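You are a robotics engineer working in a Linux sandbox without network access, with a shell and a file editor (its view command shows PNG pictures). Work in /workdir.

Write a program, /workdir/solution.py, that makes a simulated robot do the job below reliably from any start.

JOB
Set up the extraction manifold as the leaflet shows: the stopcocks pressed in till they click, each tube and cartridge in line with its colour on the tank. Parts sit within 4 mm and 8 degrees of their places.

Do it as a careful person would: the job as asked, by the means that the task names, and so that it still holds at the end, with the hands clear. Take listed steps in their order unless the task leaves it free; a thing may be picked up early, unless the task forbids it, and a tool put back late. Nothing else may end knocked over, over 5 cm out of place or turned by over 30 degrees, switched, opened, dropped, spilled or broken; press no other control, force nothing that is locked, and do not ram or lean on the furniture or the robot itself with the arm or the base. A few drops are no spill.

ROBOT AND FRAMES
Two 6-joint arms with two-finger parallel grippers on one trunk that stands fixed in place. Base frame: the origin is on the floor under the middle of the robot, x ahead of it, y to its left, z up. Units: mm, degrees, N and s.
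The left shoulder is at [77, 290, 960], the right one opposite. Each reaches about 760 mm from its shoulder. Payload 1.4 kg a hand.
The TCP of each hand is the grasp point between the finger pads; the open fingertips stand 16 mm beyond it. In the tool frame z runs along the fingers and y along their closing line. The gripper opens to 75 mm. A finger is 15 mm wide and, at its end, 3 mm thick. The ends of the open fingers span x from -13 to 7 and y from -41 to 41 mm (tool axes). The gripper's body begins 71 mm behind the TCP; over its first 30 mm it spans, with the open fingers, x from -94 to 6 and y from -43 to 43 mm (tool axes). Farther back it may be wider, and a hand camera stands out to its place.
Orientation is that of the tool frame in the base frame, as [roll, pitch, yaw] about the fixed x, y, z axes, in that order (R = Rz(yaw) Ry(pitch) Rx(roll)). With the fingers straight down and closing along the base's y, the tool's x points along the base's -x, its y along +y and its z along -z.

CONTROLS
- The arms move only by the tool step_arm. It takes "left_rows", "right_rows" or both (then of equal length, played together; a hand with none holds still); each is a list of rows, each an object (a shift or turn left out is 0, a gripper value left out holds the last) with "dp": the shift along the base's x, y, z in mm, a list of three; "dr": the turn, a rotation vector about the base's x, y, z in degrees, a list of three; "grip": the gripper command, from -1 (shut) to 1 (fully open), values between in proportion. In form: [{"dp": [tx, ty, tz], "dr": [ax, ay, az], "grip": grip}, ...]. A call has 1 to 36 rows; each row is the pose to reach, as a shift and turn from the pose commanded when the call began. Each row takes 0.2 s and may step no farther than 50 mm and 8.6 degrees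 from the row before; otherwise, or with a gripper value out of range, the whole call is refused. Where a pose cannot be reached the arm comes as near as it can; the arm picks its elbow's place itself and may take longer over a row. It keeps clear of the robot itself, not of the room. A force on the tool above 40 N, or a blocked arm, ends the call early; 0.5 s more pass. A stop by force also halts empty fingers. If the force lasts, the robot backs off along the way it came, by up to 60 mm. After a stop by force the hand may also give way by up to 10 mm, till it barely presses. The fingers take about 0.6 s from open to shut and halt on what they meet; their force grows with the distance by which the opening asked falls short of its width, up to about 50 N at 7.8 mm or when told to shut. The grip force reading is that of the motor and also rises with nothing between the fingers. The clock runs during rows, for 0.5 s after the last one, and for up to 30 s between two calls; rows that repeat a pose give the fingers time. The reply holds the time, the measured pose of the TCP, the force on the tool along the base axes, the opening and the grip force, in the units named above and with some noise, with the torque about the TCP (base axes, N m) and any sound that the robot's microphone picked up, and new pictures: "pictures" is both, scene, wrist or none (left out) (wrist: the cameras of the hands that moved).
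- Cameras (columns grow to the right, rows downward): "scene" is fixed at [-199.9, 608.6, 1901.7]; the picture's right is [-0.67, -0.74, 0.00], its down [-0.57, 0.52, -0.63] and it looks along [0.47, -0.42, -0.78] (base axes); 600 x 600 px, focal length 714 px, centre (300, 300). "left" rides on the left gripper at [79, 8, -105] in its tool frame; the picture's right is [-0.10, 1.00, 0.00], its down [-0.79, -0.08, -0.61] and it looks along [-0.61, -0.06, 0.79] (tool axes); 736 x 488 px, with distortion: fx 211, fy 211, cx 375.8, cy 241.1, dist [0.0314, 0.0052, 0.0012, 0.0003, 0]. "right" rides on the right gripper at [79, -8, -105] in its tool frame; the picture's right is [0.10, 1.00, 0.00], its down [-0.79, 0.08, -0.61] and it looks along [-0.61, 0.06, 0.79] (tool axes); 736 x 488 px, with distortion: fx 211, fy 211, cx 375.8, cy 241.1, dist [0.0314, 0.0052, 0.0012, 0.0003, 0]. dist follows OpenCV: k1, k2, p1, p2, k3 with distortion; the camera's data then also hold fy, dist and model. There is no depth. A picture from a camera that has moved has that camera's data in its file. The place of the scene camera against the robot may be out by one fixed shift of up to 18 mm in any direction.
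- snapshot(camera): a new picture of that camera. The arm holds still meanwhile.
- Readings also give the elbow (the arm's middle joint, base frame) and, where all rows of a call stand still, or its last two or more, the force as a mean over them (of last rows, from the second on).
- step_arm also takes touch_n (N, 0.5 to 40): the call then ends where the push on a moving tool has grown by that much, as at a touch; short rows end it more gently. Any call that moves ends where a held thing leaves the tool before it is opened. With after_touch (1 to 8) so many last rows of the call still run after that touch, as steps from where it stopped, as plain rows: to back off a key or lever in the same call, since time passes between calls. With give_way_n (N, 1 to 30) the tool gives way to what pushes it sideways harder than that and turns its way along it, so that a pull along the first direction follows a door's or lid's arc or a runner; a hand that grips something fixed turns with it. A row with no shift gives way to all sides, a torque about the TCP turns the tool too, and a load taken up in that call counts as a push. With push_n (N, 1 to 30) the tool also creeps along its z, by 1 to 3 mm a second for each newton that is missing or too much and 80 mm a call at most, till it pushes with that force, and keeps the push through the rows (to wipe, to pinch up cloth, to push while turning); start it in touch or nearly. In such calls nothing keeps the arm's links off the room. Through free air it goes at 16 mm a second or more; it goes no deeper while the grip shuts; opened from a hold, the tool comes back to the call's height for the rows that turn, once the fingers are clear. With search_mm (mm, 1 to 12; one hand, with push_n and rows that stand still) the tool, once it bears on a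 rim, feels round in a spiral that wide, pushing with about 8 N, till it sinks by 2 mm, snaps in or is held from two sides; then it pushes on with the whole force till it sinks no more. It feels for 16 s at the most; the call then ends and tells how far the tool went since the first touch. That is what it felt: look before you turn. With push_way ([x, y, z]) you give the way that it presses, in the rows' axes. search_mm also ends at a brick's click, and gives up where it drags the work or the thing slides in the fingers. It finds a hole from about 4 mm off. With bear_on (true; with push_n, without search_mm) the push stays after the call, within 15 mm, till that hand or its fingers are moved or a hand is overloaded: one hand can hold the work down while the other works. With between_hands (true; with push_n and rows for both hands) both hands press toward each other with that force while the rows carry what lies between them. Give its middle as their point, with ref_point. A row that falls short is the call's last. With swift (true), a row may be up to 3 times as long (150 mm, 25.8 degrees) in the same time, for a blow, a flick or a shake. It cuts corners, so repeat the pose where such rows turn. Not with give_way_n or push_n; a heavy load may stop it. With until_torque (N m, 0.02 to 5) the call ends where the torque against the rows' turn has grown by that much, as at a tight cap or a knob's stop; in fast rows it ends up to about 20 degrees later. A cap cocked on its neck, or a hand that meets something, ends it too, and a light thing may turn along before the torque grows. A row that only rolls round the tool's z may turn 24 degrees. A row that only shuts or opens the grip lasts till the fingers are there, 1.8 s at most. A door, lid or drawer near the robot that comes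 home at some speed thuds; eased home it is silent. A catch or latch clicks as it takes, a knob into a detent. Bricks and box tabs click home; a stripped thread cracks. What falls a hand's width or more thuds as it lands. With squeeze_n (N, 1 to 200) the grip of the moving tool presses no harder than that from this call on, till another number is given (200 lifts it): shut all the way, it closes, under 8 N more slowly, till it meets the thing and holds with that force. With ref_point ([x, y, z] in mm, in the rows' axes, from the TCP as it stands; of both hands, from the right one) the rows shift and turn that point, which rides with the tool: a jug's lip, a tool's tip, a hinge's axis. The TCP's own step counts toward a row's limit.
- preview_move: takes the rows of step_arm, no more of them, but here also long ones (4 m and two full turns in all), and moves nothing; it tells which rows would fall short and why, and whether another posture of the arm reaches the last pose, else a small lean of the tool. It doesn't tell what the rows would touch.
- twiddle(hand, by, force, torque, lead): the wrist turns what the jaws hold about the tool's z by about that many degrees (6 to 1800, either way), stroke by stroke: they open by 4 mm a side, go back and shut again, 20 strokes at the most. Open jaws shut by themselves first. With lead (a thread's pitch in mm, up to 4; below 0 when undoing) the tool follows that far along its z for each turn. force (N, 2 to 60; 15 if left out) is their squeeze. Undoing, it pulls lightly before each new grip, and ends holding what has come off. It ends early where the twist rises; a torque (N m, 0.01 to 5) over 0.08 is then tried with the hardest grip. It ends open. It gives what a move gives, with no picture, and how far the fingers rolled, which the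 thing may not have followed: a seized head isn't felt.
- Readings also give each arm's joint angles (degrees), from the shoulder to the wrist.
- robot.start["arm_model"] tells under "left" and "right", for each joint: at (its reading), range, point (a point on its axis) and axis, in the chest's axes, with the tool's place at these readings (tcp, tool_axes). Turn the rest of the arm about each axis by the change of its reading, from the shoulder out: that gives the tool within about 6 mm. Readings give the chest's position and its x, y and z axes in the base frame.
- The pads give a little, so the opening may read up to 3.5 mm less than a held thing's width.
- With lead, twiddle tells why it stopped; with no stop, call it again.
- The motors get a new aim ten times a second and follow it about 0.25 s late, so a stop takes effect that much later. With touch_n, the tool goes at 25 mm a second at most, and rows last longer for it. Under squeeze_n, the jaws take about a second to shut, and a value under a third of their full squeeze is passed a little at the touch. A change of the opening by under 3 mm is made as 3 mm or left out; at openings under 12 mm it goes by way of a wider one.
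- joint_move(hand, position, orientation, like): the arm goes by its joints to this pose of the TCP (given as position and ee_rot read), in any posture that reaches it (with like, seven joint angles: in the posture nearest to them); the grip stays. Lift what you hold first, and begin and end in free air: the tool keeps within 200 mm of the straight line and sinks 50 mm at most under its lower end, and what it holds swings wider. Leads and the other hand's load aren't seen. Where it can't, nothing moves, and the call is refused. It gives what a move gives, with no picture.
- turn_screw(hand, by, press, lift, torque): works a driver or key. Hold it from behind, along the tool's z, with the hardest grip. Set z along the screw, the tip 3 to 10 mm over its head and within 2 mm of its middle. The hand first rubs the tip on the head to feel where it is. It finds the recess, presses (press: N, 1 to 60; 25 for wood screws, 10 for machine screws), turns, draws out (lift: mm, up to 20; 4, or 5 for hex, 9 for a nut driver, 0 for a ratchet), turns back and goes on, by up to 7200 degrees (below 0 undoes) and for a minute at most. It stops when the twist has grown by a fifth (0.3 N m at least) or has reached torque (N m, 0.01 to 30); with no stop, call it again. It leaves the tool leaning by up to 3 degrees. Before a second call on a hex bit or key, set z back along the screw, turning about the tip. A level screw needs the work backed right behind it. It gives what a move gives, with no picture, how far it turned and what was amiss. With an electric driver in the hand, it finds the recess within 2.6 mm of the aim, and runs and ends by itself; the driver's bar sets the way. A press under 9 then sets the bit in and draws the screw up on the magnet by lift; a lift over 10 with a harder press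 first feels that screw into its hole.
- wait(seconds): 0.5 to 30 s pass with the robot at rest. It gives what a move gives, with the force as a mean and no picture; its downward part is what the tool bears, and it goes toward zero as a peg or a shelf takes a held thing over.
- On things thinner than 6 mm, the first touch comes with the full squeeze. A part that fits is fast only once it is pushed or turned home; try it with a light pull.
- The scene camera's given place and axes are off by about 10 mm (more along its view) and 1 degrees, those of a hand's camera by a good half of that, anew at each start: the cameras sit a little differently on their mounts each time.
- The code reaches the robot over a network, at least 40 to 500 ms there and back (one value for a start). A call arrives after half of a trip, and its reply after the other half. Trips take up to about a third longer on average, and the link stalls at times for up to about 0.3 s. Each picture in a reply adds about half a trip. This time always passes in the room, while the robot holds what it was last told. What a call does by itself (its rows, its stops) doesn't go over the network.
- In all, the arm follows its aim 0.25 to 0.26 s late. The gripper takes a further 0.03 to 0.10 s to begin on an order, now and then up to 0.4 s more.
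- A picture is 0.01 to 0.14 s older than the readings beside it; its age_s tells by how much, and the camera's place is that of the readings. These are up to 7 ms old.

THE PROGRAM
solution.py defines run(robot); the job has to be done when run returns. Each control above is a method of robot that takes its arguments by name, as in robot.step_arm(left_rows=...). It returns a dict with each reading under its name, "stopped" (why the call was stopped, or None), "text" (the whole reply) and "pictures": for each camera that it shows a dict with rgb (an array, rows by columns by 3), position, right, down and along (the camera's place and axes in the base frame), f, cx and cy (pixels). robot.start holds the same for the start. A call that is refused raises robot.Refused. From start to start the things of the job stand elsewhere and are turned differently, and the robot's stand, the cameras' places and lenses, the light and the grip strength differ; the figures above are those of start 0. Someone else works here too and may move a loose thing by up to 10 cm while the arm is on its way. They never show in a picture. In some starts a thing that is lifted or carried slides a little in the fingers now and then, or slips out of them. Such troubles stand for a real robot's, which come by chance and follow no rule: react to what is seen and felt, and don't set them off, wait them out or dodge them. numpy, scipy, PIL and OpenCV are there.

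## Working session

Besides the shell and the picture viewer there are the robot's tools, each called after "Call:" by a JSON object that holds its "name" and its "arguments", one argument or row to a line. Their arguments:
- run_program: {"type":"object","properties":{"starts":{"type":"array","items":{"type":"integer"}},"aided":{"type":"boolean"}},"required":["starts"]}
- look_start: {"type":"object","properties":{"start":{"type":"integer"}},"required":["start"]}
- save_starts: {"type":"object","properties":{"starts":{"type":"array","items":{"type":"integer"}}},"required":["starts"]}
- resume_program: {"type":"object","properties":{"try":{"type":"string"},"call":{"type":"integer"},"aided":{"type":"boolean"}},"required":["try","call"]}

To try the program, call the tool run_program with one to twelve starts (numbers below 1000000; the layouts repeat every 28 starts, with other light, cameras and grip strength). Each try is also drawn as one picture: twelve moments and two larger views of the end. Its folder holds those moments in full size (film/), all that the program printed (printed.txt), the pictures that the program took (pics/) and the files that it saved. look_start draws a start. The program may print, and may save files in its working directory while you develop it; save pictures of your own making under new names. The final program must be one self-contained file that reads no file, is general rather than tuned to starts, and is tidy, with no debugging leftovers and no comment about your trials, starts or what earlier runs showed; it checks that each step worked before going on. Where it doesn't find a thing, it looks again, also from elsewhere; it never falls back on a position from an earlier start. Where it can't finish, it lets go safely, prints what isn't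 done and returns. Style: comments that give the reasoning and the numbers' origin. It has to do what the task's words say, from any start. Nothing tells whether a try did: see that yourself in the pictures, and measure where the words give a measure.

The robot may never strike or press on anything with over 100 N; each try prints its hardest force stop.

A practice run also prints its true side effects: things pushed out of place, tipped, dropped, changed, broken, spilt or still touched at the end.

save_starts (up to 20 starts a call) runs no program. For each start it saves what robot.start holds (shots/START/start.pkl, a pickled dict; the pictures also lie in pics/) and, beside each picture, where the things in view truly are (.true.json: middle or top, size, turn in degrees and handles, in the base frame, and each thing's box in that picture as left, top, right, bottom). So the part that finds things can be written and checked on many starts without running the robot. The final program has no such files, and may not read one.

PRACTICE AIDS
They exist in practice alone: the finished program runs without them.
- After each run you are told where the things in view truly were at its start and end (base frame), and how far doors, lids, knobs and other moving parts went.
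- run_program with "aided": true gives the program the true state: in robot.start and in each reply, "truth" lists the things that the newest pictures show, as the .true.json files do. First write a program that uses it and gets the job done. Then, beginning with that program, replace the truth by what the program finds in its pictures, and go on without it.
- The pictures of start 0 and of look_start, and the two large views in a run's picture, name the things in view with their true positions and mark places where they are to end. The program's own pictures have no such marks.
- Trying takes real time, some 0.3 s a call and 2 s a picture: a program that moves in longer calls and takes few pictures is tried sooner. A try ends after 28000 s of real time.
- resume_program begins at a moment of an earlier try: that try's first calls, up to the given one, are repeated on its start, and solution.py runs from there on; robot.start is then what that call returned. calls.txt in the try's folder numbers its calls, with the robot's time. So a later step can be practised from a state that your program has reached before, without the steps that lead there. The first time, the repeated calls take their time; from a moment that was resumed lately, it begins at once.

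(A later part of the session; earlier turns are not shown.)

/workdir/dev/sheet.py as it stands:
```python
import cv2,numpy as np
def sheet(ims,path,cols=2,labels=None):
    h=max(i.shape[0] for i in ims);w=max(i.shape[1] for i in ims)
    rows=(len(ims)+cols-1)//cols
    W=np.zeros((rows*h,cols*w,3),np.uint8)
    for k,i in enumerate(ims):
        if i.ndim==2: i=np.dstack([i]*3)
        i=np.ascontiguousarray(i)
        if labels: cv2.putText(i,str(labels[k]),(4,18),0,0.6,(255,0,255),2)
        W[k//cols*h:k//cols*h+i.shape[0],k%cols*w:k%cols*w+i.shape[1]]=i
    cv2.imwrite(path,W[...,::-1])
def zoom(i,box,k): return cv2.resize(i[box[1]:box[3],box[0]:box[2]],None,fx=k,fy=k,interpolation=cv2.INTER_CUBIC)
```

```bash
cd /workdir; cat src/c_things.py; cat dev/debug.py dev/offl.py dev/z.py dev/vs.py dev/sm.sh; ls runs | tail -30
```

```text
# ---------------------------------------------------------------- the things of the job
# All sizes were measured on the parts. Each thing's origin is under its middle; as the robot sees it, its x points
# to the right and its y away. Only the make of the things is known here; where they are is found in the pictures.

TABLE = 740.0                               # the bench's nominal height; the arms' bases are measured against it
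PORTS = np.array([-94, -64, -34, 34, 64, 94.0])   # labels, rack holes and lid ports, along x
SLOTS = np.arange(-100, 101, 40.0)          # the places on the two boards
MAT = 8.0                                   # a board's thickness
LABEL_Y, LABEL_Z = -42.5, 62.7
TANK_FLOOR, TANK_RIM = 8.0, 125.0
RACK_FLOOR, RACK_TOP = 6.2, 62.0
LID_SEAT, LID_UNDERSIDE, PORT_TOP = 97.0, 29.5, 46.6
COCK_ROW, COCK_FOOT, COCK_TIP, COCK_TOP = -65.0, 4.0, 8.0, 32.0
CARTRIDGE_TIP = 8.0


def tank_shape():
    """Glass gives no sure edges, so the tank is measured by its six labels and its gauge."""
    shape = Shape()
    for x in PORTS:
        corners = np.array([x, LABEL_Y, LABEL_Z]) + np.array([(-1, 0, -1), (1, 0, -1), (1, 0, 1), (-1, 0, 1)]) * (11.4, 0, 10.45)
        for k, outward in enumerate((-Z, X, Z, -X)):
            shape.line(corners[k], corners[(k + 1) % 4], outward, -Y, Y, VIVID, 3)
        shape.box((x - 11.4, x + 11.4), (LABEL_Y, -41.5), (40, 73.1))
    shape.disc((0, -67.9, 27), 18.3, LIGHT, (X, Z))
    shape.solid([(0, y, 27) + 20 * spoke for spoke in shape.spokes(0, (X, Z)) for y in (-67.9, -42)])
    shape.box((118, 141), (-6, 6), (46, 58))
    for side in (-1, 1):
        shape.box((-118, 118), sorted((36 * side, 42 * side)), (0, TANK_RIM), opaque=False)
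        shape.box(sorted((112 * side, 118 * side)), (-42, 42), (0, TANK_RIM), opaque=False)
    shape.mark(PORTS, [LABEL_Y], LABEL_Z, COLOURED)
    shape.mark([-124, 0, 124], [LABEL_Y], LABEL_Z, COLOURED, -1)
    shape.mark([-64, 64], [LABEL_Y], LABEL_Z + 24, COLOURED, -1)
    shape.mark([0], [-55], 47, BLACK)
    return shape


def rack_shape():
    shape = Shape()
    shape.box((-107.9, 107.9), (-21, 21), (RACK_TOP - 3, RACK_TOP), LIGHT, 7)
    shape.box((-107.9, 107.9), (-21, 21), (22, 26))
    shape.box((-108.1, 108.1), (-30.1, 30.1), (1.4, 6.4), LIGHT, 7)
    shape.cylinder((RACK_TOP, 108.5), 6.9, ANY, "tb")
    for x in PORTS:
        shape.disc((x, 0, RACK_TOP), 8.65, DARK)
    shape.mark([-100, -79, -49, -20, 20, 49, 79, 100], [-15, 15], RACK_TOP, WHITE)
    shape.mark([-100, -60, -20, 20, 60, 100], [31], RACK_TOP, WHITE, -1)
    shape.mark([-122, 122], [0, 15], RACK_TOP, WHITE, -1)
    shape.mark([0], [0], 85, WHITE, -1)
    return shape


def lid_shape():
    shape = Shape()
    shape.box((-133.3, 133.3), (-45.4, 45.4), (LID_UNDERSIDE, 38), LIGHT, 4)
    shape.cylinder((38, 63.5), 11.9, DARK, "tb")
    for x in PORTS:
        shape.cylinder((38, PORT_TOP), 6, DARK, "tb", x)
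        shape.disc((x, 0, PORT_TOP), 2.6, DARK)
    for x, y in grid((-126, 126), (-30, 30)):
        shape.cylinder((0, LID_UNDERSIDE), 3, x=x, y=y)
    shape.mark([-124, -62, 0, 62, 124], [-37, 37], 38, WHITE)
    shape.mark([-124, -62, 0, 62, 124], [-60, 54], 38, WHITE, -1)
    shape.mark([-146, 146], [-30, 30], 38, WHITE, -1)
    shape.mark([-6, 0, 6], [0], 55, WHITE, -1)
    return shape


def tube_board_shape():
    shape = Shape(6.1)
    shape.box((-138.9, 138.9), (-179.3, 28.8), (0, MAT), VIVID, foot=False)
    shape.box((-120.3, 120.3), (-17.3, 17.3), (MAT, MAT + 39.9), LIGHT, foot=False)
    shape.mark([-114, -40, 40, 114], [-11], MAT + 40, WHITE)
    shape.mark([-120, -80, -40, 0, 40, 80, 120], [0], MAT + 80, COLOURED, -1)
    return shape


def cartridge_board_shape():
    shape = Shape(6.1)
    shape.box((-123.9, 123.9), (-84.7, 153.3), (0, MAT), VIVID, foot=False)
    shape.box((-118.2, 118.2), (-16, 16), (MAT, MAT + 36.1), LIGHT, foot=False)
    shape.box((-116, 116), (COCK_ROW - 11, COCK_ROW + 11), (MAT, MAT + 12.6), LIGHT, foot=False)
    shape.mark([-112, -40, 40, 112], [-10], MAT + 36, WHITE)
    shape.mark([-112, -40, 40, 112], [COCK_ROW], MAT + 12.6, WHITE)
    shape.mark([-120, -80, -40, 0, 40, 80, 120], [0], MAT + 55, COLOURED, -1)
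    return shape


def tube_shape():
    shape = Shape()
    shape.cylinder((64.3, 96.5), 8.1, VIVID, "nb")
    shape.cylinder((0, 100), 8)
    shape.mark([0], [0], 76, COLOURED)
    return shape


def stopcock_shape():
    shape = Shape(3.1)
    shape.cylinder((COCK_TIP, COCK_TOP), 6.2, LIGHT, "t")
    shape.cylinder((0, COCK_TIP), 2.1, ANY)
    shape.disc((0, 0, COCK_TOP), 2.45, DARK)
    shape.box((-1.4, 1.4), (-13.8, -8.1), (9.9, 22.9), VIVID, 1)
    shape.mark([0], [-11], 17, RED)
    return shape


def cartridge_shape():
    shape = Shape()
    shape.cylinder((39.2, 69.5), 7.9, VIVID, "nb")
    shape.cylinder((73, 75), 9.8)
    shape.disc((0, 0, 75), 9.8, LIGHT)
    shape.cylinder((CARTRIDGE_TIP, 24), 7.7, ANY)
    shape.cylinder((24, 39.2), 7.7)
    shape.cylinder((0, CARTRIDGE_TIP), 2.1, ANY)
    shape.mark([0], [0], 49, COLOURED)
    return shape


# The outline of a finger as its own camera sees it, from the outer side round the tip to the pad's far edge,
# in tool axes with y counted outward from the pad.
FINGER_OUTLINE = np.array([(7, 19.6, -45.1), (6.9, 13.4, -30.1), (6.3, 6.75, -12.5), (6.45, 3.5, 5.1), (5.85, 2.05, 15.4),
                           (4.6, -0.1, 15.5), (-5.3, -0.75, 13.4), (-27.1, 0, -11.4), (-49.15, 1.5, -36.8)])
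OPEN = 75.0


def finger_shape(width):
    shape = Shape()
    sections = [[(x, y, z) for x in (6.5, far) for y in (0, thickness)]
                for z, far, thickness in ((16, -5, 2.5), (5, -14, 3.6), (-12, -28, 6.8), (-62, -75, 26))]
    for side in (1, -1):
        for upper, lower in zip(sections, sections[1:]):
            shape.solid((np.array(upper + lower) + width / 2 * Y) * (1, side, 1))
        outline = (FINGER_OUTLINE + width / 2 * Y) * (1, side, 1)
        # The outline was measured on the open hand and holds for that alone.
        for a, b, outward in zip(outline, outline[1:], [Y] * 4 + [Z, Z - 2 * Y, -Y, -Y] if width > OPEN - 1 else []):
            shape.line(a, b, outward * (1, side, 1), X, -X, DARK, 1)
    return shape


def gripper_shape():
    """The gripper behind its fingers: the body, the wrist, and the camera on its stick."""
    shape = Shape()
    shape.box((-94, 10), (-50, 50), (-90, -60))
    shape.cylinder((-210, -90), 32, x=-44)
    shape.box((66, 102), (-24, 24), (-140, -103), opaque=False)
    shape.box((-15, 66), (-12, 12), (-160, -122), opaque=False)
    return shape




# ======== development hooks
import pickle, time, os, traceback, builtins
np.set_printoptions(precision=1, suppress=True, linewidth=200)
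_LOG = open("log.txt", "w"); _N = [0]; _T0 = time.time()
def _p(*w):
    builtins.print(_N[0], *[np.round(x, 1) if isinstance(x, (float, np.floating)) else x for x in w], file=_LOG, flush=True)
def print(*w):
    builtins.print(_N[0], *w); _p("!!", *w)
class _Robot:
    def __init__(s, r): s.r = r; s.start = r.start; s.Refused = r.Refused; s.truth = None; s.calls = []
    def __getattr__(s, n):
        def call(**k):
            rep = getattr(s.r, n)(**k); _N[0] += 1
            if rep.get("truth"): s.truth = rep["truth"]
            extra = {a: b for a, b in rep.items() if not a.startswith(("left_", "right_", "chest", "left joints", "right joints", "stops so", "stopped in")) and a not in ("text", "pictures", "truth", "time_s", "taken") and b}
            if "pictures" not in k or extra:
                h = "left" if "left_rows" in k else "right"; rows = k.get(h + "_rows", [{"dp": [0], "dr": [0]}])
                _p("   ", n[:4], h[0], len(rows), np.array(rows[-1]["dp"]), np.array(rows[-1]["dr"]), {a: b for a, b in k.items() if "rows" not in a} or "", "->", rep[h + "_position"], "F", rep[h + "_force"], "w", rep[h + "_width"], rep[h + "_finger_force"], ("EXTRA", extra) if extra else "")
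            s.calls.append((n, k, {a: b for a, b in rep.items() if a != "pictures"}))
            return rep
        return call
def _draw(W, arm, pic, k=2):
    im = cv2.resize((pic.rgb * 0.9).clip(0, 255).astype(np.uint8), None, fx=k, fy=k, interpolation=cv2.INTER_CUBIC)
    for p in W.outlines(arm.camera()[0], pic, [t for t in W.things if t.known()])[2]:
        cv2.circle(im, tuple(int(round(a)) for a in (p + .5) * k - .5), 1, (255, 0, 255), -1)
    return im[::-1, ::-1, ::-1]
_PLAIN = (int, float, bool, str, np.ndarray, np.floating, np.integer, np.bool_, tuple, type(None))
def _state(W):
    ix = lambda p: None if p is None else W.things.index(p) if isinstance(p, Thing) else p.name
    return dict(mean=W.belief.mean.copy(), cov=W.belief.cov[np.triu_indices(len(W.belief.cov))],
                things=[(ix(t.parent), {k: (v.copy() if isinstance(v, np.ndarray) else v) for k, v in vars(t).items() if k in ("local", "found", "votes", "lying", "clicked", "fall")}) for t in W.things],
                seats=[{k: (ix(getattr(t, k).base), getattr(t, k).local, getattr(t, k).entry) for k in ("home", "seat") if getattr(t, k, None)} for t in W.things],
                where=[[(ix(p), l, s) for p, l, s in t.whereabouts] for t in W.things],
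                arms={t.parent.name: {k: getattr(t.parent, k, None) for k in ("reading", "angles", "width", "load", "greys", "lens", "calibrated", "force")} for t in W.things if t.name == "fingers"})
_picture = Hand.picture
def _picture2(self):
    pic = _picture(self)
    if DEBUG_STATE: st = _state(self.world); st["arm"] = self.name; pickle.dump(st, open("s%04d.pkl" % _N[0], "wb"))
    self._before = self.pose(); self._pic = pic
    return pic
Hand.picture = _picture2
_look = Hand.look
def _look2(self, *a, **k):
    held = self.other.held or self.held
    h0 = held and inverse(held.parent.pose()) @ held.pose()
    raw = {}; absorb = self.world.absorb
    self.world.absorb = lambda *a, **k: (raw.update(absorb(*a, **k)), dict(raw))[1]
    try: shares = _look(self, *a, **k); pic = self._pic
    finally: del self.world.absorb
    by = {}
    for t, v in raw.items(): by.setdefault(t.name[:5] + ("B" if "board" in t.name else "") + ("*" if t is held else ""), []).append(v)
    _p("  look", self.name[0], "jump", difference(self.pose(), self._before)[:3], " ".join("%s %.2f" % (n, np.median(v)) for n, v in by.items()), "held %s" % difference(inverse(h0) @ inverse(held.parent.pose()) @ held.pose(), np.eye(4)) if held else "")
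    if DEBUG_PICS: cv2.imwrite("v%04d.jpg" % _N[0], _draw(self.world, self, pic), [cv2.IMWRITE_JPEG_QUALITY, 75])
    return shares
Hand.look = _look2
def _wrap(cls, name, tell):
    f = getattr(cls, name)
    def g(self, *a, **k):
        r = f(self, *a, **k); _p("*", name, *tell(self, r, *a)); return r
    setattr(cls, name, g)
def _ht(T): return int(round(heading_of(T[:3, 2]))), int(round(np.degrees(np.arccos(-T[2, 2]))))
def _room(job, r, part, seat):
    ob = job.world.obstacles(part, *job.hands); sk = r[0].skin(part.girth + 6)
    return clearance(np.array([part.pose() @ r[2] @ r[1], raised(seat.pose() @ r[1], part.fall)]), sk, ob, 8)
_jump = World.jump
def _jump2(self, arm, pic, things, slot, steps):
    m = self.belief.mean[slot].copy(); r = _jump(self, arm, pic, things, slot, steps)
    if r: _p("  JUMP", arm.name[0], "scene" if slot is arm.rest else things[0].name, self.belief.mean[slot] - m)
    return r
World.jump = _jump2
_wrap(World, "search", lambda s, r, arm, pic, t, *a: (arm.name[0], t.name, r, t.pose()[:3, 3], heading_of(t.pose()[:3, 0])))
_wrap(Job, "plan", lambda s, r, parts, seat: (r[0].name, s.world.things.index(r[0]), r[1].name, _ht(r[2]), "spin", turn_of(r[3])[2], "fall", r[0].fall, "room", _room(s, r[1:], r[0], seat), "slack", r[1].slack(np.array([r[0].pose() @ r[3] @ r[2], raised(seat.pose() @ r[2], seat.entry + 10)]))))
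_wrap(Job, "watch", lambda s, r, hand, *a: (hand.name, hand.pose()[:3, 3], _ht(hand.pose())))
_wrap(Job, "pick", lambda s, r, hand, part, grasp, spin: (part.name, hand.width, difference(part.pose() @ grasp, hand.pose())))
_wrap(Job, "lower", lambda s, r, hand, T, entry, end: (hand.held.name, float(end), difference(hand.held.pose(), T), hand.force))
_wrap(Hand, "press", lambda s, r, most: (s.held.clicked if most > 20 else "feel", max(c[2][s.name + "_force"][2] for c in s.robot.calls[-4:]), s.force))
def _off(s, part): return difference(part.pose(), part.seat.pose()) if part.seat and part.parent is part.seat.base else ""
_wrap(Job, "release", lambda s, r, hand, seat: ("lid", _off(s, s.lid), "rack", _off(s, s.rack), "real %.0f cpu %.0f" % (time.time() - _T0, time.process_time())))
_wrap(Job, "report", lambda s, r: ["\n     %s %s %s" % (p.name, p.pose()[:3, 3], _off(s, p)) for p in s.world.things if isinstance(p, Part)])
DEBUG_PICS = DEBUG_STATE = True
_run = run
def run(robot):
    r = _Robot(robot)
    try: _run(r)
    except Exception: _p(traceback.format_exc()); builtins.print(traceback.format_exc()[-400:])
    finally:
        pickle.dump(({k: v for k, v in robot.start.items()}, r.calls), open("calls.pkl", "wb")); builtins.print("real %.0f" % (time.time() - _T0))
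"""Offline helpers: from offl import *"""
import sys, os, glob, json, pickle, time
_src = "".join(open(f).read() for f in sorted(glob.glob('/workdir/src/*.py'))) + open('/workdir/dev/resume.py').read()
exec(compile(_src, 'all', 'exec'))
np.set_printoptions(precision=2, suppress=True, linewidth=200)
class _Fake:
    def __init__(s, start): s.start = start
def load(run, n, first=None):
    start = pickle.load(open('/workdir/runs/%s/calls.pkl' % (first or run), 'rb'))[0]
    job = Job(_Fake(start)); st = pickle.load(open('/workdir/runs/%s/s%04d.pkl' % (run, n), 'rb')); _restore(job, st)
    return job, {h.name: h for h in job.hands}[st['arm']]
def ht(T): return int(round(heading_of(T[:3, 2]))), int(round(np.degrees(np.arccos(-T[2, 2]))))
from PIL import Image
import functools
@functools.lru_cache(None)
def _files(run):
    f=[f for f in glob.glob('/workdir/runs/%s/pics/*.png'%run) if not os.path.basename(f).startswith('000_')]
    f.sort(key=lambda f:int(os.path.basename(f).split('_')[0])); return f
@functools.lru_cache(None)
def shots(run): return sorted(int(os.path.basename(f)[1:5]) for f in glob.glob('/workdir/runs/%s/s[0-9]*.pkl'%run))
def picdata(run,n):
    if not _files(run):
        arm=pickle.load(open('/workdir/runs/%s/s%04d.pkl'%(run,n),'rb'))['arm']; d=dict(calls(run)[0]['pictures'][arm])
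        d['rgb']=cv2.resize(cv2.imread('/workdir/runs/%s/v%04d.jpg'%(run,n))[::-1,::-1,::-1],None,fx=.5,fy=.5,interpolation=cv2.INTER_AREA)/.9; return d
    f=_files(run)[shots(run).index(n)]; d=json.load(open(f[:-4]+'.json')); d['rgb']=np.array(Image.open(f).convert('RGB')); return d
_calls={}
def calls(run):
    if run not in _calls: _calls[run]=pickle.load(open('/workdir/runs/%s/calls.pkl'%run,'rb'))
    return _calls[run]
def feed(job,run,n):
    """sets both hands' readings from call n (1-based) of the run, without fading twice"""
    rep=calls(run)[1][n-1][2]
    for h in job.hands: h.read(rep); h.fingers.shape=finger_shape(h.width)
def overlay(job,arm,pic,k=2):
    W=job.world; im=cv2.resize((pic.rgb * 0.9).clip(0, 255).astype(np.uint8),None,fx=k,fy=k,interpolation=cv2.INTER_CUBIC)
    for p in W.outlines(arm.camera()[0],pic,[t for t in W.things if t.known()])[2]:
        cv2.circle(im,tuple(int(round(a)) for a in (p+.5)*k-.5),1,(255,0,255),-1)
    return im[::-1,::-1].copy()
def names(sh): 
    by={}
    for t,v in sh.items(): by.setdefault(t.name[:5]+('B' if 'board' in t.name else ''),[]).append(v)
    return ' '.join('%s %.2f'%(n,np.median(v)) for n,v in by.items())
# z.py run thing-index|h z scale hw,hh n... : zoom on a thing, raw and overlay (after absorbing)
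from offl import *
from sheet import sheet
run=sys.argv[1]; which=sys.argv[2]; zz=float(sys.argv[3]); k=float(sys.argv[4]); hw,hh=map(int,sys.argv[5].split(',')); ims=[]; raw=[]
for n in map(int,sys.argv[6:]):
    job,arm=load(run,n); pic=job.world.see(arm,picdata(run,n)); job.world.absorb(arm,pic,[arm.other.fingers])
    part=(arm.held or arm.other.held) if which=='h' else job.world.things[int(which)]
    c=pic.pixels(apply(inverse(arm.camera()[0]),apply(part.pose(),[(0,0,zz)])))[0].round().astype(int)
    x0,y0=np.clip(c-(hw,hh),0,pic.size-(2*hw,2*hh)).astype(int); crop=(pic.rgb[y0:y0+2*hh,x0:x0+2*hw]).astype(np.float32); crop=(crop*230/np.percentile(crop,99)).clip(0,255).astype(np.uint8)
    im=cv2.resize(crop,None,fx=k,fy=k,interpolation=cv2.INTER_CUBIC)
    for p in job.world.outlines(arm.camera()[0],pic,[t for t in job.world.things if t.known()])[2]:
        cv2.circle(im,tuple(int(round(a)) for a in (p-(x0,y0)+.5)*k-.5),1,(0,255,255),-1)
    ims.append(im[::-1,::-1].copy())
sheet(ims,'/workdir/tmp/s0.png',min(len(ims),max(1,1600//ims[0].shape[1])),labels=sys.argv[6:])
import sys,cv2,numpy as np
sys.path.insert(0,'/workdir/dev')
from sheet import sheet
# vs.py run box scale n n n
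d=sys.argv[1];b=[int(x) for x in sys.argv[2].split(',')];k=float(sys.argv[3]);ns=sys.argv[4:]
ims=[cv2.resize(cv2.imread('/workdir/runs/%s/v%04d.jpg'%(d,int(n)))[2*b[1]:2*b[3],2*b[0]:2*b[2],::-1],None,fx=k/2,fy=k/2,interpolation=cv2.INTER_AREA if k<2 else cv2.INTER_CUBIC) for n in ns]
sheet(ims,'/workdir/tmp/s0.png',max(1,min(len(ims),int(1600//ims[0].shape[1]))),labels=ns)
#!/bin/sh
# summary of runs
for d in "$@"; do f=/workdir/runs/$d/log.txt; echo "== $d calls $(tail -25 $f | grep -o '^[0-9]*' | tail -1) jumps $(grep -c 'JUMP . scene' $f)/$(grep JUMP $f | grep -vc scene) lowers $(grep -c '\* lower .* [0-9]*[3-9]\.0 ' $f) $(grep '\* release' $f | tail -1 | sed 's/.*release//')"; grep '!!\|Traceback\|Error' $f | cut -c1-150; grep EXTRA $f | grep -v "snap\|click" | sed 's/ step.*EXTRA//' | cut -c1-170| head -8; done
013_start19
013_start20
013_start21
013_start22
013_start23
013_start24
013_start25
013_start26
014_start20
014_start25
014_start26
015_start25
016_start30
016_start48
016_start53
017_start30
018_start30
019_start48
020_start58
020_start60
020_start62
020_start65
020_start68
020_start71
020_start72
020_start73
020_start74
020_start76
020_start77
020_start83
```

```bash
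cd /workdir; cat src/b_shape.py | sed -n 1,210p
```

```text
# ---------------------------------------------------------------- shapes

# How the inside of an edge compares with what lies beyond it in a picture.
LIGHT, DARK, VIVID, ANY = range(4)
# What a spot on a thing looks like. COLOURED is any of the first three.
BLUE, GREEN, YELLOW, RED, COLOURED, WHITE, BLACK = range(7)
COLOUR_NAMES = ["blue", "green", "yellow"]


class Shape:
    """A thing as edges to measure, marks to find it by, and convex solids that hide and obstruct."""

    def __init__(self, spacing=4.1):
        self.spacing = spacing
        self.edges = np.zeros((0, 16))   # place, tangent, outward, seen face, hidden face, tone
        self.flanks = np.zeros((0, 5))   # point of an upright cylinder's axis, radius, tone
        self.marks = []                  # place, look, and 1 if the place has that look or -1 if it lacks it
        self.solids = []                 # hull, planes, whether opaque

    def mark(self, xs, ys, z, look, sign=1):
        self.marks += [(np.array([x, y, z], float), look, sign) for x in xs for y in ys]

    def edge(self, place, tangent, outward, seen, hidden, tone):
        columns = [np.broadcast_to(v, place.shape) for v in (place, tangent, outward, seen, hidden)]
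        self.edges = np.vstack([self.edges, np.column_stack(columns + [np.full(len(place), tone)])])

    def solid(self, corners, opaque=True):
        hull = ConvexHull(np.array(corners, float))
        self.solids.append((hull, np.unique(hull.equations.round(6), axis=0), opaque))

    def line(self, a, b, outward, seen, hidden, tone, trim=1.5):
        a, b = np.array(a, float), np.array(b, float)
        length = norm(b - a)
        if length > 2 * trim:
            along = np.linspace(trim, length - trim, int(length / self.spacing) + 2)
            self.edge(a + np.outer(along, unit(b - a)), unit(b - a), outward, seen, hidden, tone)

    def spokes(self, radius, axes=(X, Y)):
        angles = np.linspace(0, 2 * np.pi, max(12, int(7 * radius / self.spacing)), endpoint=False)
        return np.outer(np.cos(angles), axes[0]) + np.outer(np.sin(angles), axes[1])

    def box(self, x, y, z, tone=None, trim=6.0, opaque=True, foot=True):
        """Of a box only the outline counts: the edges between a seen and a hidden face, short of round corners.

        Without foot, the lower edges are left out: what stands on a surface meets it in its own shadow."""
        spans = np.array([x, y, z], float)
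        self.solid(grid(*spans), opaque)
        for k in range(3 if tone is not None else 0):
            i, j = (k + 1) % 3, (k + 2) % 3
            for high_i, high_j in np.ndindex(2, 2):
                ends = np.zeros((2, 3))
                ends[:, k], ends[:, i], ends[:, j] = spans[k], spans[i, high_i], spans[j, high_j]
                one, other = np.eye(3)[i] * (2 * high_i - 1), np.eye(3)[j] * (2 * high_j - 1)
                if trim < 2 or k < 2 and (foot or ends[0, 2] == z[1]):
                    self.line(*ends, one + other, one, other, tone, trim)
                    self.line(*ends, one + other, other, one, tone, trim)

    def cylinder(self, z, radius, tone=None, rims="", x=0, y=0, opaque=True):
        """An upright cylinder. Rims: t, b the outline of its top and bottom; n the top's near arc."""
        axis, out = np.array([x, y, 0.0]), self.spokes(radius)
        self.solid([axis + h * Z + radius * spoke for spoke in self.spokes(0) for h in z], opaque)
        if tone is None:
            return
        low, high = (axis + h * Z + radius * out for h in z)
        along = np.cross(Z, out)
        if "t" in rims:
            self.edge(high, along, out + Z, Z, out, tone)
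        if "n" in rims:
            self.edge(high, along, Z, out, -out, tone)
        if "b" in rims:
            self.edge(low, along, -Z, out, -out, tone)
        heights = np.linspace(z[0] + 1.5, z[1] - 1.5, int((z[1] - z[0]) / self.spacing * 1.5) + 1)
        self.flanks = np.vstack([self.flanks, [(x, y, h, radius, tone) for h in heights]])

    def disc(self, centre, radius, tone, axes=(X, Y)):
        out, face = self.spokes(radius, axes), np.cross(*axes)
        self.edge(np.array(centre) + radius * out, np.cross(face, out), out, face, -face, tone)

    def outline(self, eye):
        """The edge points that face the eye, as rows of place, tangent, outward direction and tone."""
        sight = unit(eye - self.edges[:, :3])
        facing = ((self.edges[:, 9:12] * sight).sum(1) > 0.2) & ((self.edges[:, 12:15] * sight).sum(1) < 0)
        rows = [self.edges[facing][:, np.r_[:9, 15]]]
        axis, radius, tone = np.split(self.flanks, [3, 4], axis=1)
        level = (eye - axis) * (1, 1, 0)
        near = np.minimum(radius / (norm(level, axis=1, keepdims=True) + 1e-9), 0.99)
        for sign in (1, -1):
            side = near * unit(level) + sign * np.sqrt(1 - near ** 2) * np.cross(Z, unit(level))
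            rows.append(np.hstack([axis + radius * side, np.broadcast_to(Z, side.shape), side, tone]))
        return np.vstack(rows)

    def hides(self, eye, points, margins):
        """Which points lie behind a solid, seen from the eye, with the solids grown by each point's margin."""
        hidden = np.zeros(len(points), bool)
        rays = (points - eye).T
        for _, planes, opaque in self.solids:
            if opaque:
                rate = planes[:, :3] @ rays + 1e-9
                cross = (margins - (planes[:, :3] @ eye + planes[:, 3])[:, None]) / rate
                hidden |= np.where(rate < 0, cross, 0).max(0) < np.where(rate > 0, cross, 1).min(0).clip(max=1)
        return hidden

    def skin(self, spacing):
        """Points all over the solids, about that far apart."""
        points = []
        for hull, _, _ in self.solids:
            for corners in hull.points[hull.simplices]:
                n = int(norm(corners - np.roll(corners, 1, 0), axis=1).max() / spacing) + 1
                points += [np.array([i, j, n - i - j]) / n @ corners for i in range(n + 1) for j in range(n + 1 - i)]
        points = np.array(points)
        return points[np.unique((points / spacing * (1.3, 4, 1.3)).round(), axis=0, return_index=True)[1]]

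    def distance(self, points, enough):
        """How far each point is outside the solids, or at least `enough`."""
        nearest = np.full(len(points), float(enough))
        for hull, planes, _ in self.solids:
            near = ((points > hull.min_bound - enough) & (points < hull.max_bound + enough)).all(1)
            to_faces = (points[near] @ planes[:, :3].T + planes[:, 3]).max(1)
            nearest[near] = np.minimum(nearest[near], to_faces)
        return nearest


# ---------------------------------------------------------------- pictures

class Picture:
    GREY = np.array([125, 130, 131], np.float32)    # the table's colour in a picture in which white has no cast

    def __init__(self, data):
        self.rgb = np.array(data["rgb"], np.float32)
        self.size = np.array(self.rgb.shape[1::-1])
        self.focus = np.array([data["f"], data.get("fy", data["f"])])
        self.middle = np.array([data["cx"], data["cy"]])
        self.distortion = data.get("dist", np.zeros(5))
        self.looks = None

    def pixels(self, points):
        """Pixels of points in the camera's frame, by OpenCV's lens model."""
        depth = np.maximum(points[..., 2], 1.0)
        x, y = points[..., 0] / depth, points[..., 1] / depth
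        k1, k2, p1, p2, k3 = self.distortion
        r = x * x + y * y
        gain = 1 + r * (k1 + r * (k2 + r * k3))
        bent = np.stack([x * gain + 2 * p1 * x * y + p2 * (r + 2 * x * x),
                         y * gain + 2 * p2 * x * y + p1 * (r + 2 * y * y)], -1)
        return np.clip(bent * self.focus + self.middle, -1e4, 1e4)

    def shows(self, pixels, margin=6):
        return ((pixels > margin) & (pixels < self.size - 1 - margin)).all(-1)

    def sample(self, pixels):
        """Colours at an array of rows by columns of pixels."""
        return cv2.remap(self.rgb, pixels.astype(np.float32), None, cv2.INTER_CUBIC, borderMode=cv2.BORDER_REPLICATE)

    def classify(self, grey):
        """Evens out exposure and cast by the table's grey, and notes how much each pixel has each look, from 0 to 1."""
        self.rgb *= self.GREY / grey
        red, green, blue = np.moveaxis(self.rgb / self.GREY, 2, 0)
        high, low = np.maximum(np.maximum(red, green), blue), np.minimum(np.minimum(red, green), blue)
        leads = [blue - np.maximum(red, green), green - np.maximum(red, blue),
                 np.minimum(red, green) - blue - 1.2 * np.abs(red - green) + 0.3 * np.maximum(red - green, 0),
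                 red - 1.3 * np.maximum(green, blue)]
        hues = [np.clip((lead / (high + 0.15) - 0.1) / 0.12, 0, 1) for lead in leads]
        # White parts are about twice as bright as the table, the black ones half as bright.
        self.looks = np.array(hues + [np.maximum.reduce(hues[:3]), np.clip((low - 1.25) / 0.3, 0, 1),
                                      np.clip((0.8 - high) / 0.2, 0, 1)], np.float32)

    def trace(self, pixels, normals, tones, reach):
        """Walks along each normal in half pixels. Returns the steps and, at each, the picture's slope, the contrast
        of an edge of the wanted tone (0 for none), and whether the inside is the lighter side."""
        steps = np.arange(-reach - 3, reach + 3.1, 0.5)
        line = pixels[:, None] + steps[:, None] * normals[:, None]
        beside = normals[:, None, ::-1] * (1, -1)
        profile = sum(self.sample(line + k * beside) for k in (-1, 0, 1)) / 3
        slope = norm(profile[:, 4:-2] - profile[:, 2:-4], axis=2)
        inside, outside = profile[:, :-6], profile[:, 6:]
        lighter = inside.mean(2) - outside.mean(2)
        # Burnt-out white would take on a tint from the evening out.
        richer = np.ptp(inside.clip(max=220), axis=2) - np.ptp(outside.clip(max=220), axis=2)
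        contrast = np.choose(tones[:, None], [lighter, -lighter, np.where(richer > 17, richer, 0), np.abs(lighter)])
        peak = np.zeros(slope.shape, bool)
        peak[:, 1:-1] = (slope[:, 1:-1] > slope[:, :-2]) & (slope[:, 1:-1] >= slope[:, 2:])
        # A step of 10 grey levels stands clear of the grain; one of 60 is as good as any.
        return steps[3:-3], slope, peak * (contrast > 10) * np.minimum(contrast, 60), np.sign(lighter)

    def find_edges(self, pixels, normals, tones, spread):
        """For each expected edge point: how far along its normal the picture has it (NaN for nowhere), and
        whether it is lighter inside. Spread is how far off the expectation may be, in pixels."""
        steps, slope, contrast, lighter = self.trace(pixels, normals, tones, min(2.5 * spread.max(), 40))
        score = contrast * np.exp(-0.5 * (steps / spread[:, None]) ** 2)
        rows, best = np.arange(len(pixels)), np.clip(score.argmax(1), 1, len(steps) - 2)
        before, at, after = (slope[rows, best + k] for k in (-1, 0, 1))
        offset = steps[best] + 0.25 * (before - after) / np.minimum(before - 2 * at + after, -1e-6)
        found = (score[rows, best] > 0) & (np.abs(steps[best]) < 2.5 * spread)
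        return np.where(found, offset, np.nan), lighter[rows, best]

    def support(self, pixels, normals, tones, shifts):
        """For each row of shifts along the normals, how well the edge points would then lie on the picture's edges.

        An edge counts for more where it is the only one far and wide, as the borders of a coloured band are."""
        steps, _, contrast, _ = self.trace(pixels, normals, tones, 40)
        near = grey_dilation(np.minimum(contrast / 40, 1), structure=-(np.arange(-5, 6)[None] / 5) ** 2)
        evidence = np.log1p(near / (0.1 + near.mean(1, keepdims=True)))
        columns = np.clip(2 * (shifts - steps[0]) + 0.5, 0, len(steps) - 1).astype(int)
        return evidence[np.arange(len(pixels)), columns].sum(1)
```

```bash
cd /workdir; awk '$1>=1105 && $1<=1170' runs/020_start68/log.txt | cut -c1-220
```

```text
1105   look r jump [-0.6  0.5 -0.7] tube B 1.00 lid 0.75 stopc 0.59 cartr 1.00 cartr* 0.52 held [ 0.1  0.1 -0.1 -0.1  0.1 -0. ]
1106   look l jump [-0. -0.  0.] tube B 1.00 lid 0.89 stopc 0.64 cartr 1.00 cartr* 0.71 held [-0.2  0.1 -0.   0.1  0.1  0. ]
1107     step r 3 [ 0.9 -0.6  2.2] [-0.3 -0.3 -0. ]  -> [558.9, 141.3, 998.0] F [1.7, 1.2, 0.8] w 17.8 57.0 
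1108   look r jump [-0.3  0.5  0.6] tube B 1.00 lid 0.85 stopc 0.59 cartr 1.00 cartr* 0.52 held [ 0.  -0.1 -0.1 -0.1  0.  -0. ]
1109   look l jump [ 0.  -0.   0.1] tube B 1.00 lid 0.94 stopc 0.64 cartr 1.00 cartr* 0.67 held [-0.   0.  -0.1  0.   0.   0. ]
1110     step r 3 [-0.1 -1.2 -3.2] [-0.5  0.  -0. ]  -> [559.0, 140.3, 994.9] F [-1.0, -1.1, -1.8] w 17.8 56.6 
1111     step r 3 [-0.2 -0.  -2.4] [-0. -0.  0.]  -> [557.9, 140.4, 992.8] F [1.3, 1.3, -0.1] w 17.8 56.9 
1112     step r 3 [ 0.6  0.1 -2.3] [ 0.  -0.1 -0. ]  -> [558.6, 139.8, 989.5] F [1.3, 1.8, 0.2] w 17.8 57.1 
1113     step r 3 [-0.1  0.6 -2.4] [ 0. -0. -0.]  -> [558.2, 140.1, 987.2] F [2.5, 2.3, 0.2] w 17.8 57.2 
1114     step r 3 [ 0.1  0.5 -2.5] [ 0.1 -0.  -0. ]  -> [558.4, 140.5, 986.4] F [0.8, 0.9, 0.9] w 17.8 56.8 
1115     step r 3 [-0.   0.2 -2.5] [-0.  0. -0.]  -> [558.9, 141.1, 984.8] F [0.0, 0.4, 0.8] w 17.8 56.9 
1116     step r 3 [-0.5 -0.2 -2.5] [-0.   0.1 -0. ]  -> [558.6, 141.6, 983.2] F [0.3, -0.7, 1.7] w 17.8 57.0 
1117     step r 3 [-0.3 -0.5 -2.1] [-0.1  0.1  0. ]  -> [558.3, 140.7, 979.4] F [2.4, 0.9, 1.1] w 17.8 57.0 
1117 * lower cartridge 3.0 [ 0.2 -0.2  1.1  0.1 -0.1 -0.2] [2.1 1.6 0.8]
1118   look r jump [-0.3  0.   0.1] tube B 1.00 lid 0.87 stopc 0.59 cartr 1.00 cartr* 0.48 held [ 0.   0.1  0.1 -0.   0.   0. ]
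1119   look l jump [-0.1 -0.1 -0.1] tube B 1.00 lid 0.90 stopc 0.68 cartr 0.97 cartr* 0.95 held [ 0.1 -0.  -0.1 -0.1 -0.2 -0. ]
1119 * lower cartridge 0.8 [-0.5 -0.2  0.9  0.  -0.  -0. ] [1.3 0.9 0.5]
1120     step r 2 [0. 0. 0.] [0. 0. 0.]  -> [559.1, 140.5, 981.0] F [-2.5, -2.2, -0.6] w 25.9 0.1 
1121     step r 7 [-17.2 -32.   16. ] [-0.1  0.   0. ]  -> [541.3, 107.6, 992.3] F [4.5, 4.1, 0.1] w 25.9 0.0 
1121 * release lid [-1.1  0.4 -1.2 -0.2 -0.2 -0.1] rack [ 0.3 -1.1 -0.9 -0.1 -0.5 -0.3] real 2773 cpu 253
1122   JUMP r scene [-1.  1. -1.  0.  0.  0.]
1122   look r jump [-1.4  1.3 -0.9] tube B 0.75 lid 0.85 stopc 0.64 cartr 0.64 
1123   look l jump [-0.1 -0.   0.1] tube B 1.00 lid 0.89 stopc 0.68 cartr 0.93 
1123 * plan cartridge 24 right (150, 65) spin -50.0 fall 0 room [8.  5.6] slack [374.7  53.8]
1124     step r 17 [-115.  -395.9 -132.3] [  1.5   0.8 -54.4]  -> [426.2, -288.4, 862.2] F [-0.1, -0.6, 0.7] w 32.9 0.0 
1125   look r jump [ 0.4  0.3 -0.1] tank 0.99 cartrB 0.62 rack 0.56 lid 0.77 tube 0.22 stopc 0.88 cartr 0.99 
1126     step r 4 [-1.3  1.1 -8.4] [0.2 0.4 0.1]  -> [424.8, -287.2, 853.8] F [-1.2, 0.1, 1.5] w 32.9 0.0 
1127     step r 3 [-0.2  0.3 -2.6] [0.1 0.1 0. ]  -> [424.9, -287.3, 851.2] F [-0.5, -0.8, 1.9] w 32.9 0.1 
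1128     step r 6 [ -1.    0.7 -30.5] [0.1 0.1 0. ]  -> [423.9, -286.0, 820.7] F [-0.4, 0.0, 2.4] w 32.9 0.0 
1129   look r jump [ 0.  -1.2 -0.2] tank 0.95 cartrB 0.96 rack 0.55 lid 0.74 tube 0.24 stopc 0.86 cartr 0.88 
1130     step r 2 [0. 0. 0.] [0. 0. 0.]  -> [424.8, -286.1, 821.5] F [-0.4, -1.1, 1.1] w 17.8 56.4 
1131   look r jump [-0.3  0.1 -0.2] tank 0.96 cartrB 1.00 rack 0.56 lid 0.79 tube 0.32 stopc 0.86 cartr 0.88 
1131 * pick cartridge 17.8 [-0.1  0.3 -1.1  0.2  0.4 -0.1]
1132     step l 2 [ -2.3 -29.4  -1.8] [0.1 0.6 0.4]  -> [526.1, 228.6, 969.6] F [-3.7, 1.8, -0.8] w 19.4 0.0 
1132 * watch left [522.4 226.7 971.7] (15, 50)
1133     step r 8 [ 0.8 -0.2 45.6] [-0. -0. -0.]  -> [425.6, -285.6, 866.9] F [-0.4, -0.3, -2.4] w 17.8 57.4 
1134   look r jump [ 0.5 -0.3 -0.1] tank 0.98 cartrB 0.93 rack 0.54 lid 0.78 tube 0.31 stopc 0.82 cartr 0.97 cartr* 0.56 held [-0.1  0.  -0.2 -0.   0.2  0. ]
1135     step r 6 [  1.1  -0.6 133.2] [-0. -0.  0.]  -> [426.2, -286.4, 999.4] F [1.1, -0.2, -2.0] w 17.8 57.1 
1136     step r 17 [132.1 399.8   4.7] [-0.5 -1.4 53.6]  -> [560.3, 112.9, 1007.7] F [-5.2, -3.6, -0.7] w 17.8 56.7 
1137     step r 1 [-1.9  0.1 -6.7] [-0.7  0.2  0.4]  -> [557.3, 114.0, 1002.1] F [-0.2, 0.3, 1.0] w 17.8 56.5 
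1138   look r jump [ 0.9 -0.5  0.5] lid 0.82 stopc 0.59 cartr 0.63 cartr* 0.45 held [-0.2 -0.3  0.1  0.1 -0.3 -0. ]
1139   JUMP l cartridge [-0.9  0.5 -1.   0.   0.   0. ]
1139   look l jump [-0.3  0.3  0.3] tube B 1.00 lid 0.93 stopc 0.73 cartr 1.00 cartr* 0.19 held [-0.9  0.5 -1.   0.   0.  -0. ]
1140     step r 4 [ 0.2 -1.9 -7.6] [ 0.2  0.  -0.3]  -> [556.0, 111.8, 990.8] F [-0.2, 0.2, 0.6] w 17.8 57.5 
1141   look r jump [-0.9  0.2 -0.1] lid 0.83 stopc 0.59 cartr 0.71 cartr* 0.38 held [ 0.1 -0.1  1.2  0.1 -0.1  0. ]
1142   look l jump [-0.  0. -0.] tube B 1.00 lid 0.92 stopc 0.68 cartr 0.96 cartr* 0.19 held [-0.  0. -0.  0. -0. -0.]
1143     step r 3 [ 2.6 -0.1  2.8] [ 0.7 -0.5 -0.3]  -> [558.6, 111.1, 990.6] F [0.5, 0.0, -0.5] w 17.8 57.1 
1144   look r jump [-0.5  0.4 -0.5] lid 0.62 stopc 0.77 cartr 0.63 cartr* 0.34 held [ 0.  0.  0.  0. -0. -0.]
1145   look l jump [-0.  0. -0.] tube B 1.00 lid 0.92 stopc 0.73 cartr 0.93 cartr* 0.14 held [-0. -0. -0. -0. -0.  0.]
1146     step r 3 [0.4 0.1 3.3] [ 0.2  0.1 -0. ]  -> [559.7, 111.7, 994.9] F [0.6, -0.5, -0.9] w 17.8 56.8 
1147   look r jump [-0.3  0.8 -0.2] lid 0.86 stopc 0.64 cartr 0.72 cartr* 0.41 held [ 0.1 -0.1 -0.   0.1  0.   0. ]
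1148   look l jump [-0.1  0.   0.1] tube B 1.00 lid 0.93 stopc 0.77 cartr 0.93 cartr* 0.10 held [-0.  0. -0. -0. -0.  0.]
1149     step r 3 [-0.5 -1.1 -0.9] [-0.2  0.5  0.1]  -> [559.7, 110.8, 994.3] F [3.6, 1.8, 1.1] w 17.8 57.2 
1150   look r jump [-0.3  0.6 -0.1] lid 0.89 stopc 0.59 cartr 0.75 cartr* 0.41 held [ 0.  -0.2  0.  -0.   0.  -0. ]
1151   JUMP l cartridge [-1.   0.6  0.   0.5  0.9  0. ]
1151   look l jump [-0.1 -0.  -0. ] tube B 1.00 lid 0.93 stopc 0.68 cartr 0.99 cartr* 0.15 held [-1.   0.6  0.   0.5  0.9  0. ]
1152     step r 4 [-0.3 -0.4 -0.1] [-1.1  0.5  0.2]  -> [559.5, 111.0, 998.4] F [-1.2, 0.1, -0.2] w 17.8 56.7 
1153     step r 3 [-0.1 -0.4 -2.4] [-0.1 -0.  -0. ]  -> [558.2, 109.9, 993.7] F [0.9, -0.6, 1.3] w 17.8 56.7 
1154     step r 3 [ 0.8  0.7 -2.3] [-0.  -0.2 -0. ]  -> [558.6, 109.9, 991.6] F [-1.2, -0.6, 0.9] w 17.8 57.3 
1155     step r 3 [ 0.5  0.8 -2.3] [ 0.  -0.2 -0. ]  -> [558.7, 111.4, 987.9] F [1.9, 1.1, 0.3] w 17.8 56.8 
1156     step r 3 [ 0.3 -0.1 -2.5] [-0.  -0.1 -0. ]  -> [559.2, 111.0, 985.9] F [-0.9, -1.1, -0.2] w 17.8 57.4 
1157     step r 3 [-0.2  0.2 -2.4] [-0. -0. -0.]  -> [559.1, 110.7, 983.9] F [2.4, 1.7, 0.6] w 17.8 56.8 
1158     step r 3 [-0.1  0.5 -2.4] [-0. -0.  0.]  -> [558.5, 111.6, 982.7] F [1.2, 0.2, 1.4] w 17.8 57.0 
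1159     step r 3 [ 0.2 -0.1 -2.3] [-0.1 -0.  -0. ]  -> [558.9, 111.9, 980.5] F [-3.1, -2.3, -0.4] w 17.8 57.3 
1159 * lower cartridge 3.0 [ 0.2  0.5  2.9  0.1 -0.   0.1] [-3.1 -2.6 -0. ]
1160   look r jump [ 0.2 -0.2  0.5] tube B 1.00 lid 0.88 stopc 0.59 cartr 0.69 cartr* 0.31 held [-0. -0. -0. -0.  0. -0.]
1161   look l jump [-0.2  0.1 -0. ] tube B 1.00 lid 0.94 stopc 0.77 cartr 0.97 cartr* 0.15 held [ 0. -0.  0.  0.  0.  0.]
1162     step r 3 [-0.4  0.2 -2.5] [-0.  0. -0.]  -> [558.3, 112.2, 978.7] F [0.4, 0.0, 0.3] w 17.8 57.0 
1162 * lower cartridge 0.8 [-0.1 -0.   1.4 -0.  -0.   0. ] [0.2 0.  1.1]
1163     step r 2 [0. 0. 0.] [0. 0. 0.]  -> [558.8, 112.1, 977.2] F [0.5, 1.6, 1.7] w 25.9 0.2 
1164     step r 7 [ 0.2 -0.6 40. ] [-0.  0.  0.]  -> [559.9, 112.1, 1014.0] F [-0.5, 0.7, -1.5] w 25.9 0.1 
1164 * release lid [-0.6  0.6 -1.3 -0.2 -0.2  0.1] rack [ 0.2 -1.1 -0.9 -0.1 -0.5 -0.3] real 2863 cpu 264
1165   look r jump [ 0.3 -0.1 -0.9] lid 0.81 stopc 0.68 cartr 0.44 
1166   look l jump [-0.1  0.1 -0.1] tube B 1.00 lid 0.92 stopc 0.68 cartr 0.94 
1166 !! Setback: the cartridge is not where it should be
1167     step r 23 [-184.5 -546.9  -10.1] [-19.2  32.7 -58.7]  -> [377.3, -435.3, 1006.2] F [-1.7, 0.7, -1.7] w 25.9 0.1 
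1168     step l 2 [-0.1  0.1 34.5] [-0. -0. -0.]  -> [526.4, 229.4, 1001.1] F [-1.0, 0.8, -2.5] w 19.4 0.0 
1169     step l 6 [ -80.7 -120.     3.9] [ -4.5  29.7 -14.6]  -> [445.4, 110.2, 1007.4] F [-3.5, 2.3, -1.8] w 75.1 0.0 
1170     step l 2 [  0.1  -1.  -38.3] [-0.4  0.2 -0.3]  -> [444.4, 108.7, 968.0] F [4.4, -2.1, 1.6] w 75.1 0.1 
```

```bash
cd /workdir/dev; export OMP_NUM_THREADS=1 OPENBLAS_NUM_THREADS=1; python z.py 020_start68 h 35 3.5 55,65 1131 1134 1138 1139 1148 1150 1160 1161 2>&1 | tail -3 || true
```

```text
(no output)
```

View /workdir/tmp/s0.png

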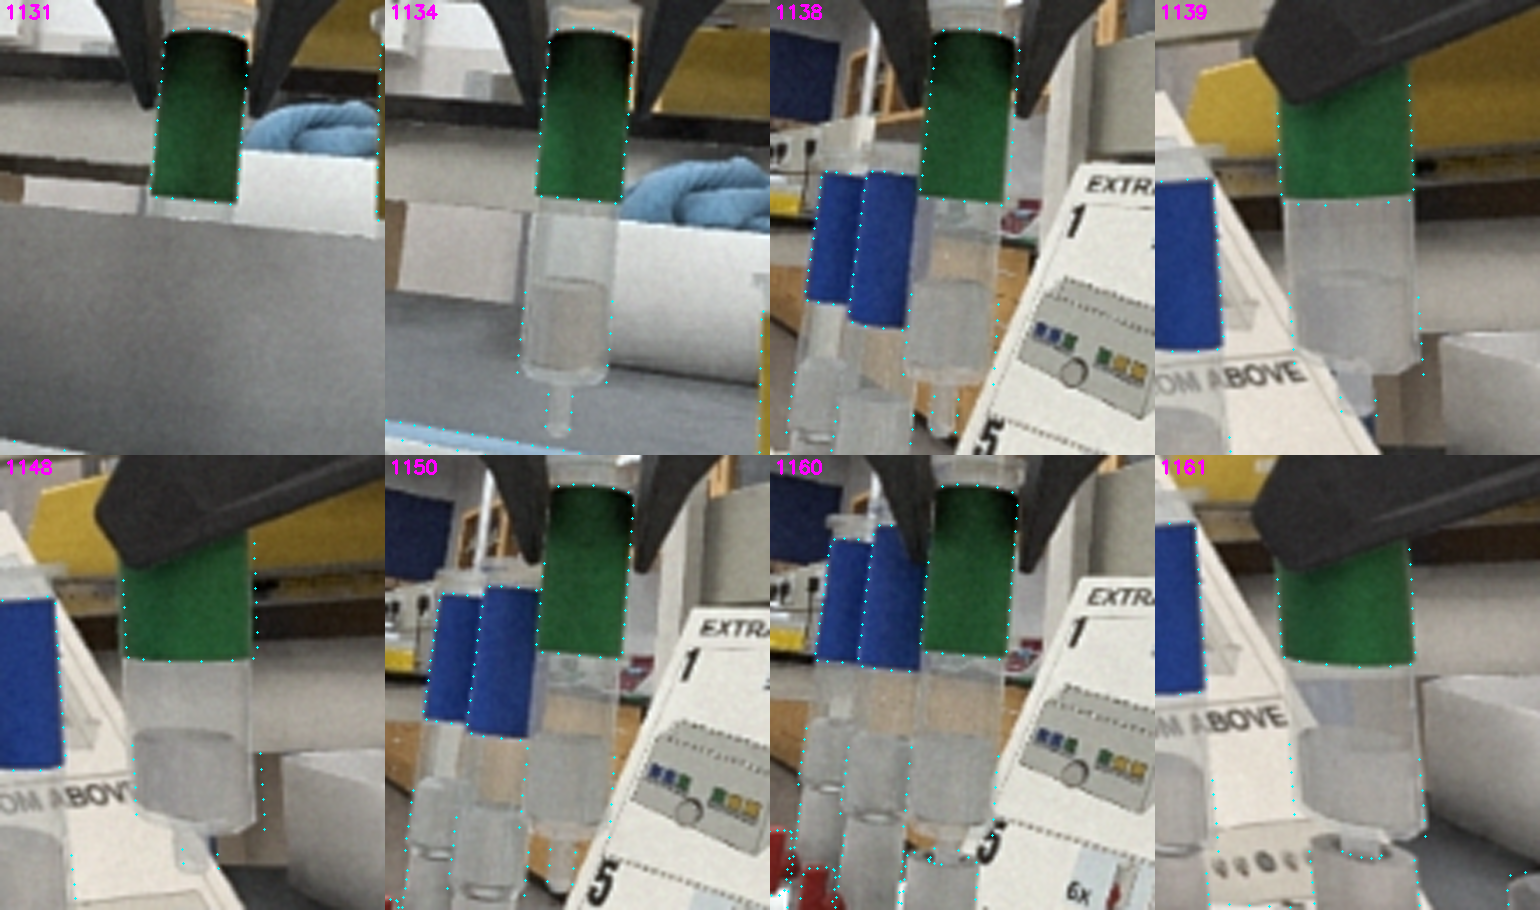

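```bash
cd /workdir/dev; export OMP_NUM_THREADS=1 OPENBLAS_NUM_THREADS=1; python z.py 020_start68 17 32 4 95,75 1160 1161 1165 1166 2>&1 | tail -3 || true; grep -n "thud\|heard" ../runs/020_start68/log.txt | tail -5 | cut -c1-250
```

```text
988:843     step l 5 [-6.3  2.1 -3.6] [0.5 1.5 0. ]  -> [549.0, 143.7, 888.2] F [5.2, -2.1, 26.4] w 11.3 56.9 ('EXTRA', {'heard': 'snap'})
1041:887     step r 5 [-6.4 -4.5 -6.9] [-1.2  1.8  0.2]  -> [547.3, 111.5, 905.1] F [2.0, 1.4, 19.2] w 11.3 56.9 ('EXTRA', {'heard': 'snap'})
1105:942     step r 5 [-4.8 -2.8 -3.8] [-0.6  1.2  0. ]  -> [552.2, 42.9, 896.6] F [4.1, 3.8, 27.8] w 11.3 57.1 ('EXTRA', {'heard': 'snap'})
1157:987     step r 5 [-9.3 -5.4 -6.7] [-1.3  2.4  0.1]  -> [553.4, 14.7, 905.4] F [3.7, 2.0, 20.4] w 11.3 57.1 ('EXTRA', {'heard': 'snap'})
1211:1034     step r 5 [-6.9 -3.3 -5.1] [-0.8  1.8  0.1]  -> [555.2, -15.4, 906.8] F [0.1, 0.4, 17.7] w 11.3 57.3 ('EXTRA', {'heard': 'snap'})
```

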